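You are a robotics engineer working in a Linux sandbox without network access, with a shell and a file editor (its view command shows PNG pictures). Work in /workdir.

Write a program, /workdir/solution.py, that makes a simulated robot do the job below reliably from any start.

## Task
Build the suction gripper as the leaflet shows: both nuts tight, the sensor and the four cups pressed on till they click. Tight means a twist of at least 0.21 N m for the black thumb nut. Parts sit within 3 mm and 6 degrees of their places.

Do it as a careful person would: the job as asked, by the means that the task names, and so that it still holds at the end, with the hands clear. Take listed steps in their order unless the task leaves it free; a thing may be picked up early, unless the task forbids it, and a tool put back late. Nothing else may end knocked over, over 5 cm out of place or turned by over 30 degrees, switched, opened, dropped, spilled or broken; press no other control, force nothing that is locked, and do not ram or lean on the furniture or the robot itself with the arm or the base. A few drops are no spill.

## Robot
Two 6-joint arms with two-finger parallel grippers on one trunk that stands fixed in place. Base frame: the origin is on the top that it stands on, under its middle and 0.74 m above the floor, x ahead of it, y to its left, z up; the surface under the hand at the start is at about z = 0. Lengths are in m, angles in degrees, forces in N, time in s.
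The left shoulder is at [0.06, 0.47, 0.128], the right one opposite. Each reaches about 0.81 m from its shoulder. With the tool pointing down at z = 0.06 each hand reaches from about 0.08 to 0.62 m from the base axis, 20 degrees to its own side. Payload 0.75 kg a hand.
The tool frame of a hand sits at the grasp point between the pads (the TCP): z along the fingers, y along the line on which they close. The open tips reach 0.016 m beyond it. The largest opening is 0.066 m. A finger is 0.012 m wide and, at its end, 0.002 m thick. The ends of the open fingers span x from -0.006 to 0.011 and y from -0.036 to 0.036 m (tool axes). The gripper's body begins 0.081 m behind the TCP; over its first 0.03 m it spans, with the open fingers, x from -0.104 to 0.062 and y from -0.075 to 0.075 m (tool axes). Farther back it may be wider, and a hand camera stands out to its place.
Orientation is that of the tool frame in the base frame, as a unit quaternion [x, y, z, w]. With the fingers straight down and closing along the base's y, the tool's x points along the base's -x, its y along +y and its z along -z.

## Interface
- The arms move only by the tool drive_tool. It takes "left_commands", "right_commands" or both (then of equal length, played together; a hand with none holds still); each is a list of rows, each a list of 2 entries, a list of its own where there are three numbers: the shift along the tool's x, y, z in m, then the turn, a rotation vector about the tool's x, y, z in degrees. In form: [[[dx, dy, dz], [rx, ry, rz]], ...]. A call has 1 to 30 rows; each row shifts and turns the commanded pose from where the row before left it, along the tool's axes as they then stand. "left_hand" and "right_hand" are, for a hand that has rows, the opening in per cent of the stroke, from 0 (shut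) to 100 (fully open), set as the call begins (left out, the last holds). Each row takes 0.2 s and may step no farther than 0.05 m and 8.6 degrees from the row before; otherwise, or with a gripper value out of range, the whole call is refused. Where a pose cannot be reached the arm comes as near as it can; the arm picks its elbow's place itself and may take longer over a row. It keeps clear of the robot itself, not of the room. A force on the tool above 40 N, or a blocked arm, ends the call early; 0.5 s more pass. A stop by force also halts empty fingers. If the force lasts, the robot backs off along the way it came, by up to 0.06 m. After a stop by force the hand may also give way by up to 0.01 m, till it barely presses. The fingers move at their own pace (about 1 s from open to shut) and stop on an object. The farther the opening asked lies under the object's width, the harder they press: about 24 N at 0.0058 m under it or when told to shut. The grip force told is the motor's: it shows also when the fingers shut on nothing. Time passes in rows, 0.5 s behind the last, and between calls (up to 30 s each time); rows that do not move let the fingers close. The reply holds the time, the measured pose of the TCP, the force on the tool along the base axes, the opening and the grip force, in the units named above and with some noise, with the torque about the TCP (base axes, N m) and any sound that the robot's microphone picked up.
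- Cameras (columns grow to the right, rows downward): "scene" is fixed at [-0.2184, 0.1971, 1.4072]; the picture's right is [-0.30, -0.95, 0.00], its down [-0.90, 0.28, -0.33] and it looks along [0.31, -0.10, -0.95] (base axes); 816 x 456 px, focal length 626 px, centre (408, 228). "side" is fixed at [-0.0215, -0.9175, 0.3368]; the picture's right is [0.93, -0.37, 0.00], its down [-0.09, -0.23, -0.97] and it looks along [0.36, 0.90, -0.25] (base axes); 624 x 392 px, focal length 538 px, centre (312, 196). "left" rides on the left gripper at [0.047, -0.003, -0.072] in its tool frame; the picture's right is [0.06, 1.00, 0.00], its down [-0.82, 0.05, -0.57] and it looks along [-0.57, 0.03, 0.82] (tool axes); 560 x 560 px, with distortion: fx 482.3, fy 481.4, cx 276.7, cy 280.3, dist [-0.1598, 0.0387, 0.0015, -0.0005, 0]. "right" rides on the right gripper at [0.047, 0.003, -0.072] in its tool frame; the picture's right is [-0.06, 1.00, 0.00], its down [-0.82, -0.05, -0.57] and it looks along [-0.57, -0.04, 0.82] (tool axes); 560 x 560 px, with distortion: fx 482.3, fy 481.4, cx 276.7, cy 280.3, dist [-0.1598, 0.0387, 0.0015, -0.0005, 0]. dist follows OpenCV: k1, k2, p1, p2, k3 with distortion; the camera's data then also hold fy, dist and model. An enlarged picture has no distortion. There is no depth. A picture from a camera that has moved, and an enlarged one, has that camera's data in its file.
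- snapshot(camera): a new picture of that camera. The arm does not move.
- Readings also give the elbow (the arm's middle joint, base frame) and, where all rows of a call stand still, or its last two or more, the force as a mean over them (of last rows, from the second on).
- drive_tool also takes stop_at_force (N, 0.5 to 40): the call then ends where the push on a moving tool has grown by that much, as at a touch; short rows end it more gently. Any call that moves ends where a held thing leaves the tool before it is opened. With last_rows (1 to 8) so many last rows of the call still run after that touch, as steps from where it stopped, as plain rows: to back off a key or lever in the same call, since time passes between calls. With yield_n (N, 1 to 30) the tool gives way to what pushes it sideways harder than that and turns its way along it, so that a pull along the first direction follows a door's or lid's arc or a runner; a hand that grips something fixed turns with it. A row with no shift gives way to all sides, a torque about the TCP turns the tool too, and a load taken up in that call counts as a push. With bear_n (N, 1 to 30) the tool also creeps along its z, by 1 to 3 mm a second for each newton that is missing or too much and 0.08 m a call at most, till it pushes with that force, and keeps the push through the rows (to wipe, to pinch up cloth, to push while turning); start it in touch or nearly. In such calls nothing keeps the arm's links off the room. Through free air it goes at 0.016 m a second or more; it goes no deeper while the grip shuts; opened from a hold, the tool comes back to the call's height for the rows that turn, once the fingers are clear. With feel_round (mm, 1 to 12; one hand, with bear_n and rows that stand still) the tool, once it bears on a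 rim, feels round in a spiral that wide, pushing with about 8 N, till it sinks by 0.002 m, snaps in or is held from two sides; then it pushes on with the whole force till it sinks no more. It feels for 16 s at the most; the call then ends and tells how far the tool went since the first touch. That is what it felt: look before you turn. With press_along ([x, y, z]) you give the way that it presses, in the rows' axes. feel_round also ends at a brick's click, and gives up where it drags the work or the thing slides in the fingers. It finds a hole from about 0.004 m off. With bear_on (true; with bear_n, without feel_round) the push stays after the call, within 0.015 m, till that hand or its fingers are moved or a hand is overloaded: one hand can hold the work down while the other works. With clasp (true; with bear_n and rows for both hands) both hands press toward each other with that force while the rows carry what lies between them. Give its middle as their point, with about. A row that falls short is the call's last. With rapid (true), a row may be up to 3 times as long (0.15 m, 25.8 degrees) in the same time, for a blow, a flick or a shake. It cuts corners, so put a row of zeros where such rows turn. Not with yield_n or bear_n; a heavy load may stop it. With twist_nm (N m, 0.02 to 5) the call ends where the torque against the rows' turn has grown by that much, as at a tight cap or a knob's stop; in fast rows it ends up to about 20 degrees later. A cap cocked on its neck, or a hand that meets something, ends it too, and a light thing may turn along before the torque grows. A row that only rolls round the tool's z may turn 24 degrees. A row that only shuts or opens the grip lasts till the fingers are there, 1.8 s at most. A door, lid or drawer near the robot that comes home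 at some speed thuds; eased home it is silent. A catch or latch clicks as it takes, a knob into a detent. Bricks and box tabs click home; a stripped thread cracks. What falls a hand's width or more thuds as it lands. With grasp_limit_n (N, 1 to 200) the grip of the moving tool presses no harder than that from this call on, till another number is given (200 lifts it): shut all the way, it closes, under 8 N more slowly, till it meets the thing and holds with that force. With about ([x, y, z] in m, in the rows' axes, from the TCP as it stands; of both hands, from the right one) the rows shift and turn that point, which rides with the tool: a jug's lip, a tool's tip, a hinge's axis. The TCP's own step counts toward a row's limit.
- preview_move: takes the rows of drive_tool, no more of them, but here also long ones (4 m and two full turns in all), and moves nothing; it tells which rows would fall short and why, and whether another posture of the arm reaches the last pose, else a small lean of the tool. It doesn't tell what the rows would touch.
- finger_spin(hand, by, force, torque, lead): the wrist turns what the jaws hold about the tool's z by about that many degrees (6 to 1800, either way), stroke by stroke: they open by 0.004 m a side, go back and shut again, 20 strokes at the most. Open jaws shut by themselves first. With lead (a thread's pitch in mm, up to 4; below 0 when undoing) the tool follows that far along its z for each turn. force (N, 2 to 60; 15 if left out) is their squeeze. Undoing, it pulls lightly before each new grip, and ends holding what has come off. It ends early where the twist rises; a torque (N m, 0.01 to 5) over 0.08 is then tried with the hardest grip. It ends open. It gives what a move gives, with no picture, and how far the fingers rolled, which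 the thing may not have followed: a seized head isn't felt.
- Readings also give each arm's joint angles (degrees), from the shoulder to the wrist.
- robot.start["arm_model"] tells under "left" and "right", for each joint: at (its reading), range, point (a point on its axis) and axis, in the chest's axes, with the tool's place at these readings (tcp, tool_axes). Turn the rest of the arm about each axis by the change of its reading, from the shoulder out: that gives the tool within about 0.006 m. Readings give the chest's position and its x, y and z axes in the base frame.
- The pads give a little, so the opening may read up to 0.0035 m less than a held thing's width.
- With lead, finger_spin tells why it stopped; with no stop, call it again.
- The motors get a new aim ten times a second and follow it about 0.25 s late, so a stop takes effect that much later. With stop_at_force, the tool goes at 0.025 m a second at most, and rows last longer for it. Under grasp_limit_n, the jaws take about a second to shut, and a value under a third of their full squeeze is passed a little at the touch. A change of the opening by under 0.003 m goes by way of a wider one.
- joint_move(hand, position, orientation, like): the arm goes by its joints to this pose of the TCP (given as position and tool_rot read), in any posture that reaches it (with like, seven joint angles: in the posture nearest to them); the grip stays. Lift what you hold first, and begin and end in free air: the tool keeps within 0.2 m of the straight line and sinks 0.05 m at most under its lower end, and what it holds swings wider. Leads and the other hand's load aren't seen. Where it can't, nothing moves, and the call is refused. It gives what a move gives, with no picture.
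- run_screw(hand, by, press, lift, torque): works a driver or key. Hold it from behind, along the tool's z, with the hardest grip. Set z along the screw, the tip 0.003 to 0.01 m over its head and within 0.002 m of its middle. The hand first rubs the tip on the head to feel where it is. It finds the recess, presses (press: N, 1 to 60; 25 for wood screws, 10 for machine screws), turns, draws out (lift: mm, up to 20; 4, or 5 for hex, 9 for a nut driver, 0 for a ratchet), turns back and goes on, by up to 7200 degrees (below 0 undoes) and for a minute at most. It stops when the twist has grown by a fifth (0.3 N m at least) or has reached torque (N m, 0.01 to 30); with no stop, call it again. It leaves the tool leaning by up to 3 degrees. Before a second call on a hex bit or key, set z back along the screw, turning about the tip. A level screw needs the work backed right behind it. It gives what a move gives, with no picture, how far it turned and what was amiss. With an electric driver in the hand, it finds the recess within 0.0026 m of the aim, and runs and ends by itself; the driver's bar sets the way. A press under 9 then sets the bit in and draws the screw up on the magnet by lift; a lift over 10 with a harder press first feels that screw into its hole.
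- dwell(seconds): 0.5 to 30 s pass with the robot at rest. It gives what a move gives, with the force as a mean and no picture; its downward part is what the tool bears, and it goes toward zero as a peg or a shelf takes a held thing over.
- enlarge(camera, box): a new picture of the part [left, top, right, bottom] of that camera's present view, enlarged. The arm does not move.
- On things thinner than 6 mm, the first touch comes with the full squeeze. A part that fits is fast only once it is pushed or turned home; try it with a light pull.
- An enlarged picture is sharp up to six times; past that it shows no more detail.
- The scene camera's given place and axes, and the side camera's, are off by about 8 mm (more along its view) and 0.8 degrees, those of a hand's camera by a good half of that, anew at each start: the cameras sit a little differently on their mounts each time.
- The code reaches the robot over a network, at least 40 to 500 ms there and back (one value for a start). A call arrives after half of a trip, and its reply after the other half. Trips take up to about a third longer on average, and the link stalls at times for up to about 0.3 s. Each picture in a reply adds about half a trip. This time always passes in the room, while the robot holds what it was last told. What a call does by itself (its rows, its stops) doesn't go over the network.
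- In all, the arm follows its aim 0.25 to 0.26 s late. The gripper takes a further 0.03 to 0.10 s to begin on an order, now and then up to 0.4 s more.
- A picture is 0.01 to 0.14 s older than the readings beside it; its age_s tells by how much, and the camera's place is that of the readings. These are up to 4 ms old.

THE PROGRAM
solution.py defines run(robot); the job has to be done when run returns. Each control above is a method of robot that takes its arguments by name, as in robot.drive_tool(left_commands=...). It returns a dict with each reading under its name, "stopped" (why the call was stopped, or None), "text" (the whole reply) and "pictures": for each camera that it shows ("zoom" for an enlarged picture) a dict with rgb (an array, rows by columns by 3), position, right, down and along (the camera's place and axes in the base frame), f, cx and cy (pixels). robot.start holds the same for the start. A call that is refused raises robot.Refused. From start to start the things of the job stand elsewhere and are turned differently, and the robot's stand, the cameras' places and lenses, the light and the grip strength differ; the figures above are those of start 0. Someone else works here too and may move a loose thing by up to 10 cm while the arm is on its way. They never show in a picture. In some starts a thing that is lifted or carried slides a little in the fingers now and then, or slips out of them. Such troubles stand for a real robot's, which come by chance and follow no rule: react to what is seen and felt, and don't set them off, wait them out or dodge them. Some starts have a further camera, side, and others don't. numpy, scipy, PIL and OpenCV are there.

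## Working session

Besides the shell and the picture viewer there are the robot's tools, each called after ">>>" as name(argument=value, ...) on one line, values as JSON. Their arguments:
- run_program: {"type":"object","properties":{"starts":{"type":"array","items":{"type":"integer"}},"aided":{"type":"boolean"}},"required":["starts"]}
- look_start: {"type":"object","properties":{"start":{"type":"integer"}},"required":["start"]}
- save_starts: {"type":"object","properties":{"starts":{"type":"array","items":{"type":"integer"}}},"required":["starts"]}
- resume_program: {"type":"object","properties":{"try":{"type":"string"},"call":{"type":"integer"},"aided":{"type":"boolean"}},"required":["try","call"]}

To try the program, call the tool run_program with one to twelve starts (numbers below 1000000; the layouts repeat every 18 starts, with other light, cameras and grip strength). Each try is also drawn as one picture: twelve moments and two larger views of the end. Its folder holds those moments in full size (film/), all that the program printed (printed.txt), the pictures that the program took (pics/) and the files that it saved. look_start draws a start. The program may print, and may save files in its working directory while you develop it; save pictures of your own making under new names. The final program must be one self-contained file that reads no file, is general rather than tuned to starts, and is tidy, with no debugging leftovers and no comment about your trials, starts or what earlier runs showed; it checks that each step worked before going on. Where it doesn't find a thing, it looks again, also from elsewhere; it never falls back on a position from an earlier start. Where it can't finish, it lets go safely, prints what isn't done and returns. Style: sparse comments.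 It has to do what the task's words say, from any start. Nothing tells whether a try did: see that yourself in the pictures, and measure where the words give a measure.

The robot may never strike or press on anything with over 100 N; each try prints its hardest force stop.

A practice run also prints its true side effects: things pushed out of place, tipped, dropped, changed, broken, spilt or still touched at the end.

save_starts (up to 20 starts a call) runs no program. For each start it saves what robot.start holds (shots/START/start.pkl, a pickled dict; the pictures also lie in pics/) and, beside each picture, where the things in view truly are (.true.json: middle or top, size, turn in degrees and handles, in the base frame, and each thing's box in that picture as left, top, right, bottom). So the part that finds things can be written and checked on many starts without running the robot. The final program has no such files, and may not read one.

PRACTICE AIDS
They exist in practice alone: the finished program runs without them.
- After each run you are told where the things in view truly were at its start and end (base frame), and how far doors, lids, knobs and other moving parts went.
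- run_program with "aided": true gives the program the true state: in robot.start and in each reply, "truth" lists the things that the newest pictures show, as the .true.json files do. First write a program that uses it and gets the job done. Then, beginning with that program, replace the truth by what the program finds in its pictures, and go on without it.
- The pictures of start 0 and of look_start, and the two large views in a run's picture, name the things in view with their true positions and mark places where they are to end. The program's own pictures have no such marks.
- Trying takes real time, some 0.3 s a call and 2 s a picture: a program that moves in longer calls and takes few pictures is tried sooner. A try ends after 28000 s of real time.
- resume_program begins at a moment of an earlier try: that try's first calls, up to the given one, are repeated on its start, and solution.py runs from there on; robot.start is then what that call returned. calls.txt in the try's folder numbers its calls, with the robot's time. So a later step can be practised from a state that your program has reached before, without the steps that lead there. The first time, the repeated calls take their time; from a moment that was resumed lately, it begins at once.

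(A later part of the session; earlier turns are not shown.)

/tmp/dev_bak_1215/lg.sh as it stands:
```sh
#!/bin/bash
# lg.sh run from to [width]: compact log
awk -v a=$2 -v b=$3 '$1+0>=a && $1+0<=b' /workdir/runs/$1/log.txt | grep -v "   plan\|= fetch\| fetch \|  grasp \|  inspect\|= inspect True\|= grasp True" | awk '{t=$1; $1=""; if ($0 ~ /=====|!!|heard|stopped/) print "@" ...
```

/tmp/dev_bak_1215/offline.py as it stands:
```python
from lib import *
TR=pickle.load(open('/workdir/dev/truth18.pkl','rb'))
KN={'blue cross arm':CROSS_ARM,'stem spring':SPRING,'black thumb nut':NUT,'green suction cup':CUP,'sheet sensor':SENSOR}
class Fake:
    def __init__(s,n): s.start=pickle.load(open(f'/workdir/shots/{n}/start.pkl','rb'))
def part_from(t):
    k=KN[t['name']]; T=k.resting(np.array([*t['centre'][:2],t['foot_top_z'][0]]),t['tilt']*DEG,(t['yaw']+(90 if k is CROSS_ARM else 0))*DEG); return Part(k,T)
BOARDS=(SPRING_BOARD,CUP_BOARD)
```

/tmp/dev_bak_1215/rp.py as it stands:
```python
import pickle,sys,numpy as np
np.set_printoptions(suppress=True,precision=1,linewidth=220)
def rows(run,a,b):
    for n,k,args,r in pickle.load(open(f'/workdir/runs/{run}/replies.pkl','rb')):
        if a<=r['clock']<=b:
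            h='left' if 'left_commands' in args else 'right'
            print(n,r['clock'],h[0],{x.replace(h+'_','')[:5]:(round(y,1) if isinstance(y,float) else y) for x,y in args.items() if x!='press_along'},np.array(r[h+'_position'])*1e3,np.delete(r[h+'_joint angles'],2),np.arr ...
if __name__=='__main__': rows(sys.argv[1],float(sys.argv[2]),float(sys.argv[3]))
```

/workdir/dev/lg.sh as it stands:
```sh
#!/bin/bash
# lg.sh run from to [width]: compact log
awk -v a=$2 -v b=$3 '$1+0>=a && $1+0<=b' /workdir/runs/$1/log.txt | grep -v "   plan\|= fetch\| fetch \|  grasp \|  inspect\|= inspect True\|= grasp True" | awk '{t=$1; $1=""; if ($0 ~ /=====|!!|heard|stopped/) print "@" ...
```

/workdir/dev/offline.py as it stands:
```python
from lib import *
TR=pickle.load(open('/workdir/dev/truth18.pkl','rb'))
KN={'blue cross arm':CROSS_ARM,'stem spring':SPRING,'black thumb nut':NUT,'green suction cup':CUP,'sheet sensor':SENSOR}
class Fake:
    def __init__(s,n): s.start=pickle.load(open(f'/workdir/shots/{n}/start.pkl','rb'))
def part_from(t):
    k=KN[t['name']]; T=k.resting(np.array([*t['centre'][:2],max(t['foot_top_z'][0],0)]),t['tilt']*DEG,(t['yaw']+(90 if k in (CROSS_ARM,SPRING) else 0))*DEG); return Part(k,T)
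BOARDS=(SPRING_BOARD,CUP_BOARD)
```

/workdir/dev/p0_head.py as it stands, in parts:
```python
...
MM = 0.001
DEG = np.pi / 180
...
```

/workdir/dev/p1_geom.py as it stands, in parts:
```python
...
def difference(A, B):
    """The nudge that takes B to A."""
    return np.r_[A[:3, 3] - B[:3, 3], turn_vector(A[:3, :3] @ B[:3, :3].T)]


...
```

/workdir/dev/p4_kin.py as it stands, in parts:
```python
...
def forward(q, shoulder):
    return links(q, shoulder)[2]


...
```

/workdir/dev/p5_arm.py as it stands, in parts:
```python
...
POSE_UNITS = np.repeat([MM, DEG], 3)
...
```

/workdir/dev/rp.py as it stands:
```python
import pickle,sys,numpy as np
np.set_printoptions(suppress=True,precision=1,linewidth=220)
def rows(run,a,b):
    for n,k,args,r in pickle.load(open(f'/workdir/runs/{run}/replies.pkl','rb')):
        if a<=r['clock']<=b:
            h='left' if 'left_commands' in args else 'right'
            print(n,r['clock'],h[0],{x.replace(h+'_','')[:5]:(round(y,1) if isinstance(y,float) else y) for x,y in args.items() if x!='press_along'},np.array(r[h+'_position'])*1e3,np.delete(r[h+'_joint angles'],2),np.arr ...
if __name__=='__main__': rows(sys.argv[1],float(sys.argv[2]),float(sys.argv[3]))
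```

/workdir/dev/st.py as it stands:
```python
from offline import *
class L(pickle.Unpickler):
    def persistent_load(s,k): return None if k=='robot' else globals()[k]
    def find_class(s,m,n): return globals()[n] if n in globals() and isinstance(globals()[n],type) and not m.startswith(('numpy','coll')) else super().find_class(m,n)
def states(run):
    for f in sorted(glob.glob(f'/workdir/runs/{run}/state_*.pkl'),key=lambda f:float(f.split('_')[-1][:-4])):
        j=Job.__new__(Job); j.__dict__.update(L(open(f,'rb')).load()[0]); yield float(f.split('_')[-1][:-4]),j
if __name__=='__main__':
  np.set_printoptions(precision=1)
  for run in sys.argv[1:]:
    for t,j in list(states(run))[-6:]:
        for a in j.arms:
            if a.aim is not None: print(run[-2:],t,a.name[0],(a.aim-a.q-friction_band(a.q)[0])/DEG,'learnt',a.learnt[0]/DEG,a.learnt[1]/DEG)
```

```bash
cd /workdir/dev; python3 - <<'E'
from st import *
for t,j in states('026_start53'):
    if t>1431:
        a=j.arms[1]; A=forward(a.aim,a.shoulder); Q=forward(a.q,a.shoulder)
        print(a.aim/DEG,a.q/DEG,A[:3,3]/MM,Q[:3,3]/MM,difference(A,Q)/POSE_UNITS)
E
grep -n "^68[0-3]\b" ../runs/026_start53/calls.txt | cut -c1-600; head -3 ../runs/026_start53/calls.txt; python3 rp.py 026_start52 1715 1795 | cut -c1-160
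```

```text
[ 45.59  33.64  47.72  23.71  73.84 -54.03] [ 44.93  33.39  53.81  26.01  69.51 -56.79] [420.37   8.07 224.56] [421.56   6.51 195.89] [-1.19  1.56 28.67 -0.39 -1.53 -0.04]
680:680 1425.2 s drive_tool
681:681 1426.9 s drive_tool
682:682 1429.9 s drive_tool
683:683 1431.1 s dwell
1 1.6 s joint_move
2 3.5 s joint_move
3 3.7 s snapshot
764 1720.4 r {'comma': 16, 'hand': 84.8} [ 230.7 -386.9   67.8] [ 65.5 -13.5 149.3 -40.6  68.6 -44.5] [ 1. -0.  3.] 55.9  
766 1722.3 r {'comma': 3} [ 231.8 -386.    58.9] [ 65.4 -14.5 151.8 -42.4  64.1 -42.4] [ 3.  6. -2.] 55.9  
767 1724.2 r {'comma': 6} [ 231.8 -386.4   48.3] [ 64.9 -11.2 151.8 -42.7  62.6 -41.4] [-3. -4.  1.] 55.9  
768 1726.4 r {'comma': 7} [ 231.2 -385.7   39.5] [ 64.5  -8.7 151.7 -42.7  61.  -40.1] [-3. -3.  2.] 55.9  
769 1727.3 r {'comma': 1} [ 231.3 -385.6   39.5] [ 64.5  -8.7 151.7 -42.7  61.  -40.1] [-2. -2.  1.] 55.9  
770 1728.2 r {'comma': 1} [ 231.4 -385.5   39.5] [ 64.5  -8.7 151.7 -42.7  61.  -40.1] [-2. -3.  1.] 55.9  
771 1729.2 r {'comma': 1} [ 231.4 -385.4   39.5] [ 64.5  -8.7 151.7 -42.7  61.  -40.1] [-2. -2.  2.] 55.9  
772 1730.1 r {'comma': 1} [ 231.5 -385.3   39.5] [ 64.5  -8.7 151.6 -42.8  61.  -40.1] [-2. -1.  2.] 55.9  
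773 1732.8 r {'comma': 10} [ 231.4 -389.3   93.9] [ 66.7 -24.4 151.1 -41.9  70.2 -48.9] [ 1. -0. -6.] 55.9  
774 1734.0 l {'comma': 1, 'hand': 97.3} [295.6 421.5 291.3] [ 11.5 -21.4  99.5   0.2 101.6  -0.9] [-1. -1. -1.] 64.2  
775 1735.5 r {'comma': 1, 'hand': 96.8} [ 231.7 -389.4   94.4] [ 66.6 -24.4 151.  -41.9  70.3 -49.1] [-0.  0. -2.] 63.8  
776 1741.8 r {'comma': 26} [ 301.3 -427.5  301.4] [  9.5 -19.6  96.    0.7 104.2  -1.7] [-5. -0. -6.] 63.8  
777 1742.8 r {'hand': 'left', 'posit': [0.29433469779201166, 0.4217092604242848, 0.29613348398766554], 'orien': [0.10821059309995751, 0.9940520441853933, -0.002
778 1746.3 l {'comma': 14, 'hand': 100.0} [236.3  31.2 216.3] [ 67.2  11.3  79.2   2.4  73.3 -28.6] [-3.  8. -3.] 64.2  
780 1752.0 l {'comma': 15} [299.5 421.8 290.2] [ 11.5 -20.6  99.   -0.2 101.6  -0.4] [ 5. -1.  2.] 64.2  
781 1753.0 r {'hand': 'right', 'posit': [0.29973033056256154, -0.42764444492602827, 0.306328766817589], 'orien': [-0.09874210966306039, 0.9950869908024066, 0.00
782 1755.3 r {'comma': 8, 'hand': 100.0} [ 231.8 -419.8  130. ] [ 17.2 -29.2 136.6  -0.9  76.3  -2.4] [4. 1. 3.] 63.8  
784 1761.8 r {'comma': 20, 'hand': 100.0} [ 268.5 -439.9  121.7] [   2.8  -23.3  134.2    6.    71.1 -108.6] [ 1. -1.  4.] 63.8  
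786 1768.6 r {'comma': 17, 'hand': 84.8} [ 232.7 -384.7   66.1] [ 65.1 -13.2 149.2 -40.8  67.7 -44.7] [1. 1. 5.] 55.9  
788 1770.5 r {'comma': 3} [ 233.7 -383.3   56.3] [ 65.5 -14.  152.  -43.5  62.9 -41.8] [ 4.  6. -1.] 55.9  
789 1772.4 r {'comma': 5} [ 234.4 -385.6   46.7] [ 64.7 -10.9 152.  -43.8  61.6 -40.4] [-2. -2.  1.] 55.9  
790 1773.3 r {'comma': 1} [ 233.3 -385.3   49. ] [ 65.2 -11.4 152.  -43.6  62.4 -40.3] [ 3.  2. -5.] 55.9  
791 1774.4 r {'comma': 1} [ 232.6 -386.3   49.2] [ 65.6 -11.6 152.3 -43.8  62.4 -39.4] [2. 3. 2.] 55.9  
792 1775.3 r {'comma': 1} [ 231.3 -386.4   47.6] [ 65.9 -11.6 152.6 -43.8  62.1 -39.1] [3. 3. 1.] 55.9  
793 1777.4 r {'comma': 7} [ 232.7 -386.9   41.6] [ 64.9 -10.1 152.6 -44.   60.6 -39.5] [-3. -3.  2.] 55.9  
794 1778.3 r {'comma': 1} [ 232.7 -386.7   41.6] [ 64.9 -10.1 152.6 -44.   60.6 -39.5] [-3. -3.  2.] 55.9  
795 1779.3 r {'comma': 1} [ 234.4 -386.    41.9] [ 64.7 -10.  152.6 -44.6  60.4 -39.2] [-2. -2.  3.] 55.9  
796 1780.2 r {'comma': 1} [ 234.5 -385.9   41.9] [ 64.7 -10.  152.6 -44.7  60.4 -39.2] [-2. -2.  3.] 55.9  
797 1781.1 r {'comma': 1} [ 234.5 -385.9   41.9] [ 64.7 -10.  152.6 -44.7  60.4 -39.2] [-1. -2.  3.] 55.9  
798 1784.1 r {'comma': 11} [ 240.6 -381.9   99.9] [ 67.6 -24.  150.8 -45.5  69.6 -47.1] [ 1.  1. -4.] 55.9  
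799 1785.0 l {'comma': 1, 'hand': 100.0} [296.8 423.  290.6] [ 11.4 -21.   99.3  -0.2 101.9  -0.4] [ 1. -0. -0.] 64.2  
800 1786.5 r {'comma': 1, 'hand': 96.8} [ 240.8 -382.1  100.2] [ 67.4 -24.  150.7 -45.5  69.6 -47.2] [ 1. -0.  1.] 63.8  
801 1792.5 r {'comma': 25} [ 302.8 -414.1  308.1] [ 12.5 -19.4  94.5   0.6 104.2   0.7] [-5. -0. -6.] 63.8  
802 1793.4 l {'comma': 1, 'hand': 100.0} [296.6 423.1 290.8] [ 11.4 -21.1  99.3  -0.2 101.9  -0.4] [1. 0. 0.] 64.2  
803 1794.7 r {'comma': 1, 'hand': 100.0} [ 303.  -414.1  308.4] [ 12.4 -19.3  94.4   0.7 104.2   0.7] [-1.  0. -0.] 63.8  
```

```bash
cd /workdir/dev; grep "=====\|!!\|move_aside\|make_room" ../runs/026_start40/log.txt | cut -c1-140; t=$(grep "=====" ../runs/026_start40/log.txt | tail -1 | awk '{print $1}'); awk -v a=$t '$1+0>=a' ../runs/026_start40/log.txt | grep "= plan\|inspect\|put\|held" | cut -c1-200 | head -30
```

```text
 203.0   ===== seat:cross arm[-70.   0.] call 68
 203.0   move_aside cup@[ 149. -100.   19.] lean 0
 244.1   = move_aside True 7s
 327.2   ===== seat:cross arm[70.  0.] call 127
 400.6   ===== seat:thumb nut[-70.   0.] call 156
 726.7   ===== seat:thumb nut[70.  0.] call 304
1293.2   ===== seat:sensor[0. 0.] call 493
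1346.3   ===== seat:spring[-71.  69.] call 521
1439.8   ===== seat:spring[-70. -67.] call 562
1517.0   ===== seat:spring[70. 68.] call 602
1610.7   ===== seat:spring[ 70. -68.] call 641
1639.2      !! grasp Trouble('it has shifted in the fingers') ['grasp:1887', 'check_hold:1905']
1740.0   ===== seat:cup[70. 68.] call 703
1777.0      !! grasp Trouble('the fingers did not close on it') ['grasp:1882']
1853.6   ===== seat:cup[ 70. -68.] call 754
1912.4   ===== seat:cup[-70. -67.] call 780
1975.5   ===== seat:cup[-71.  69.] call 809
1991.0       !! travel Trouble('no free way for the right arm') ['travel:1544', 'route:1194']
2074.6       !! travel Trouble('no free way for the right arm') ['travel:1544', 'route:1194']
2165.7    make_room cup@[126. -37.  15.] lean 75
2165.7     !! make_room Trouble('no room to take it') ['make_room:1849']
2248.2       !! travel Trouble('no free way for the right arm') ['travel:1544', 'route:1194']
2339.3    make_room cup@[127. -37.  15.] lean 75
2339.3     !! make_room Trouble('no room to take it') ['make_room:1849']
2421.6       !! travel Trouble('no free way for the right arm') ['travel:1544', 'route:1194']
2500.9       !! travel Hopeless('CAP') ['take_aim:814', 'call:805', 'f:2255']
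1975.5    = plan (cup@[129. -28.  19.] lean 0, <right grip 10 cost 0.1 tilt 10 at [131. -28.  47.] lean 0 way 1.0>, None) 6s
1975.5    inspect cup@[129. -28.  19.] lean 0 right
1991.0    = inspect True 4s
1991.0    = plan (cup@[126. -37.  15.] lean 76, <right grip -75 cost 2.4 tilt 1 at [139. -34.  29.] lean 76 way 1.0>, <right grip -75 cost 0.1 tilt 2 at [ 434. -409.   30.] lean 73 way 1.0>) 36s
2031.4    = plan (cup@[126. -37.  15.] lean 76, <right grip -75 cost 2.3 tilt 1 at [139. -34.  29.] lean 76 way 1.0>, <right grip -75 cost 0.1 tilt 2 at [ 434. -409.   30.] lean 73 way 1.0>) 38s
2031.4    inspect cup@[126. -37.  15.] lean 76 right
2074.6    = inspect True 5s
2074.6    = plan (cup@[126. -37.  15.] lean 76, <right grip -75 cost 2.3 tilt 1 at [139. -34.  29.] lean 76 way 1.0>, <right grip -75 cost 0.1 tilt 2 at [ 434. -409.   30.] lean 73 way 1.0>) 40s
2119.3    = plan (cup@[126. -37.  15.] lean 76, <right grip -75 cost 2.7 tilt 1 at [139. -34.  29.] lean 76 way 1.0>, <right grip -75 cost 0.1 tilt 2 at [ 434. -409.   30.] lean 73 way 1.0>) 38s
2119.3    inspect cup@[126. -37.  15.] lean 76 right
2165.7    = inspect True 6s
2165.7    = plan (cup@[126. -37.  15.] lean 75, None, None) 38s
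2206.1    = plan (cup@[126. -37.  15.] lean 75, <right grip -75 cost 2.3 tilt 1 at [139. -34.  29.] lean 75 way 1.0>, <right grip -75 cost 0.1 tilt 2 at [ 434. -409.   30.] lean 73 way 1.0>) 36s
2206.1    inspect cup@[126. -37.  15.] lean 75 right
2248.2    = inspect True 5s
2248.2    = plan (cup@[126. -37.  15.] lean 76, <right grip -75 cost 2.4 tilt 1 at [140. -34.  30.] lean 76 way 1.0>, <right grip -75 cost 0.1 tilt 2 at [ 434. -409.   30.] lean 73 way 1.0>) 37s
2292.8    = plan (cup@[126. -37.  15.] lean 76, <right grip -75 cost 2.6 tilt 1 at [140. -34.  30.] lean 76 way 1.0>, <right grip -75 cost 0.1 tilt 2 at [ 434. -409.   30.] lean 73 way 1.0>) 37s
2292.8    inspect cup@[126. -37.  15.] lean 76 right
2339.3    = inspect True 5s
2339.3    = plan (cup@[127. -37.  15.] lean 75, None, None) 34s
2379.7    = plan (cup@[127. -37.  15.] lean 75, <right grip -75 cost 2.3 tilt 1 at [140. -34.  29.] lean 75 way 1.0>, <right grip -75 cost 0.1 tilt 2 at [ 434. -409.   30.] lean 73 way 1.0>) 37s
2379.7    inspect cup@[127. -37.  15.] lean 75 right
2421.6    = inspect True 5s
2421.6    = plan (cup@[127. -37.  15.] lean 75, <right grip -75 cost 2.4 tilt 1 at [140. -34.  30.] lean 75 way 1.0>, <right grip -75 cost 0.1 tilt 2 at [ 434. -409.   30.] lean 73 way 1.0>) 40s
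2466.2    = plan (cup@[127. -37.  15.] lean 75, <right grip -75 cost 2.7 tilt 1 at [140. -34.  30.] lean 75 way 1.0>, <right grip -75 cost 0.1 tilt 2 at [ 434. -409.   30.] lean 73 way 1.0>) 38s
2466.2    inspect cup@[127. -37.  15.] lean 75 right
```

```bash
cd /workdir/dev; ./lg.sh 026_start47 480 530 900; python3 rp.py 026_start47 500 516 | cut -c1-130; grep -B3 -A3 "shifted\|did not close" ../runs/026_start40/log.txt | cut -c1-190
```

```text
 = plan (thumb nut@[98. 99. 10.] l0, <right grip 0 cost 1.0 tilt 0 at [98. 99. 20.] l0>, None) 4s;@515.3 !! grasp Trouble('something is in the way of the fingers') ['grasp:1878']; recover; find_body; ob M(0.60,1180,1); = plan (thumb nut@[98. 99. 10.] l0, <right grip 0 cost 1.0 tilt 0 at [98. 99. 20.] l0>, None) 8s;

182 500.7 r {'comma': 30, 'hand': 68.9} [178.3 108.  125.9] [ 78.3  44.8  40.7   0.4  83.7 -81.6] [ -3. -14.  -3.] 45.1  
183 502.9 r {'comma': 7, 'hand': 68.9} [102.9 101.8  60.5] [ 85.6  51.2  40.5   0.3  87.6 -95.8] [ -2. -13.  -1.] 45.1  
185 505.0 r {'comma': 3} [102.5  99.9  41.5] [ 85.6  50.1  46.3   0.4  82.1 -95.5] [ 2. 18.  0.] 45.1  
186 506.2 r {'comma': 2} [102.5 100.4  38.5] [ 85.6  50.3  46.5   0.4  81.6 -95.5] [ -1. -12.   0.] 45.1  
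187 508.4 r {'comma': 7} [102.6 101.1  20.1] [ 85.6  52.   46.8   0.4  80.3 -95.5] [ -1. -11.  -0.] 45.1  
188 509.5 r {'comma': 1} [102.8  99.4  15.5] [ 85.6  52.5  46.8   0.2  80.6 -95.5] [ 2. 13.  6.] 44.8  
189 510.5 r {'comma': 1} [102.6 101.3  21.5] [ 85.6  52.3  45.9   0.3  81.1 -95.5] [0. 2. 0.] 45.1  
190 511.5 r {'comma': 1} [102.5  98.5  15.9] [ 85.6  52.3  47.    0.3  80.6 -95.5] [ 1.  5. -0.] 45.1  
191 512.5 r {'comma': 1} [103.  101.6  23.7] [ 85.6  52.3  45.6   0.2  81.5 -95.5] [ -1. -11.  -2.] 45.1  
192 515.3 r {'comma': 10} [103.4 100.   57.6] [ 85.6  49.1  45.2  -0.1  83.8 -95.5] [-1.  0. -3.] 45.1  
1621.5    = plan (spring@[251. 424.  15.] lean 2, <left grip -30 cost 0.9 tilt 29 at [259. 418.  29.] lean 2 way 1.0>, None) 3s
1621.5     grasp spring@[251. 424.  15.] lean 2 <left grip -30 cost 0.9 tilt 29 at [259. 418.  29.] lean 2 way 1.0>
1639.2      in hand False M(0.49,94,19,) [0. 0. 0. 0. 0. 0.]
1639.2      !! grasp Trouble('it has shifted in the fingers') ['grasp:1887', 'check_hold:1905']
1639.2   recover
1641.0    set_aside left
1641.0     put <left grip -30 cost 0.2 tilt 30 at [307. 193.  29.] lean 0 way 1.0>
--
1751.0    plan seat:cup[70. 68.] (cup@[129. -28.  19.] lean 0)
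1751.0    = plan (cup@[129. -28.  19.] lean 0, <left grip 10 cost 0.1 tilt 10 at [130. -31.  47.] lean 0 way 1.0>, None) 5s
1751.0     grasp cup@[129. -28.  19.] lean 0 <left grip 10 cost 0.1 tilt 10 at [130. -31.  47.] lean 0 way 1.0>
1777.0      !! grasp Trouble('the fingers did not close on it') ['grasp:1882']
1777.0   recover
1778.9    find_body
1782.5     observe M(0.55,773,2,True)
```

```bash
cd /workdir/dev; ls; wc -l p*.py d_log.py; cat build.sh
```

```text
b1.py
build.sh
chk.py
d_collect.py
d_log.py
data.py
ed.py
lg.sh
lib.py
lv.py
offline.py
old
p0_head.py
p1_geom.py
p2_models.py
p3_vision.py
p4_kin.py
p5_arm.py
p6_plan.py
p7_find.py
p8_cell.py
p9_job.py
recal.py
rp.py
sh.py
shape.py
st.py
t1.py
t2.py
t3.py
t4.py
t5.py
t6.py
t7.py
t8.py
t9.py
t_board.py
t_body.py
t_col.py
t_find.py
t_knob.py
t_leaf.py
t_mos.py
t_parts.py
t_plan.py
t_plan2.py
t_plan3.py
t_scan.py
t_shape.py
t_show.py
truth18.pkl
util.py
x1.py
x_base.py
    17 p0_head.py
   223 p1_geom.py
   191 p2_models.py
   215 p3_vision.py
    47 p4_kin.py
   402 p5_arm.py
   166 p6_plan.py
   194 p7_find.py
   280 p8_cell.py
   450 p9_job.py
    98 d_log.py
  2283 total
#!/bin/bash
# usage: build.sh [extra files...]  -> /workdir/solution.py
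cd /workdir/dev; cat p[0-9]_*.py "$@" > ../solution.py; python3 -c "import ast;ast.parse(open('/workdir/solution.py').read())"
```

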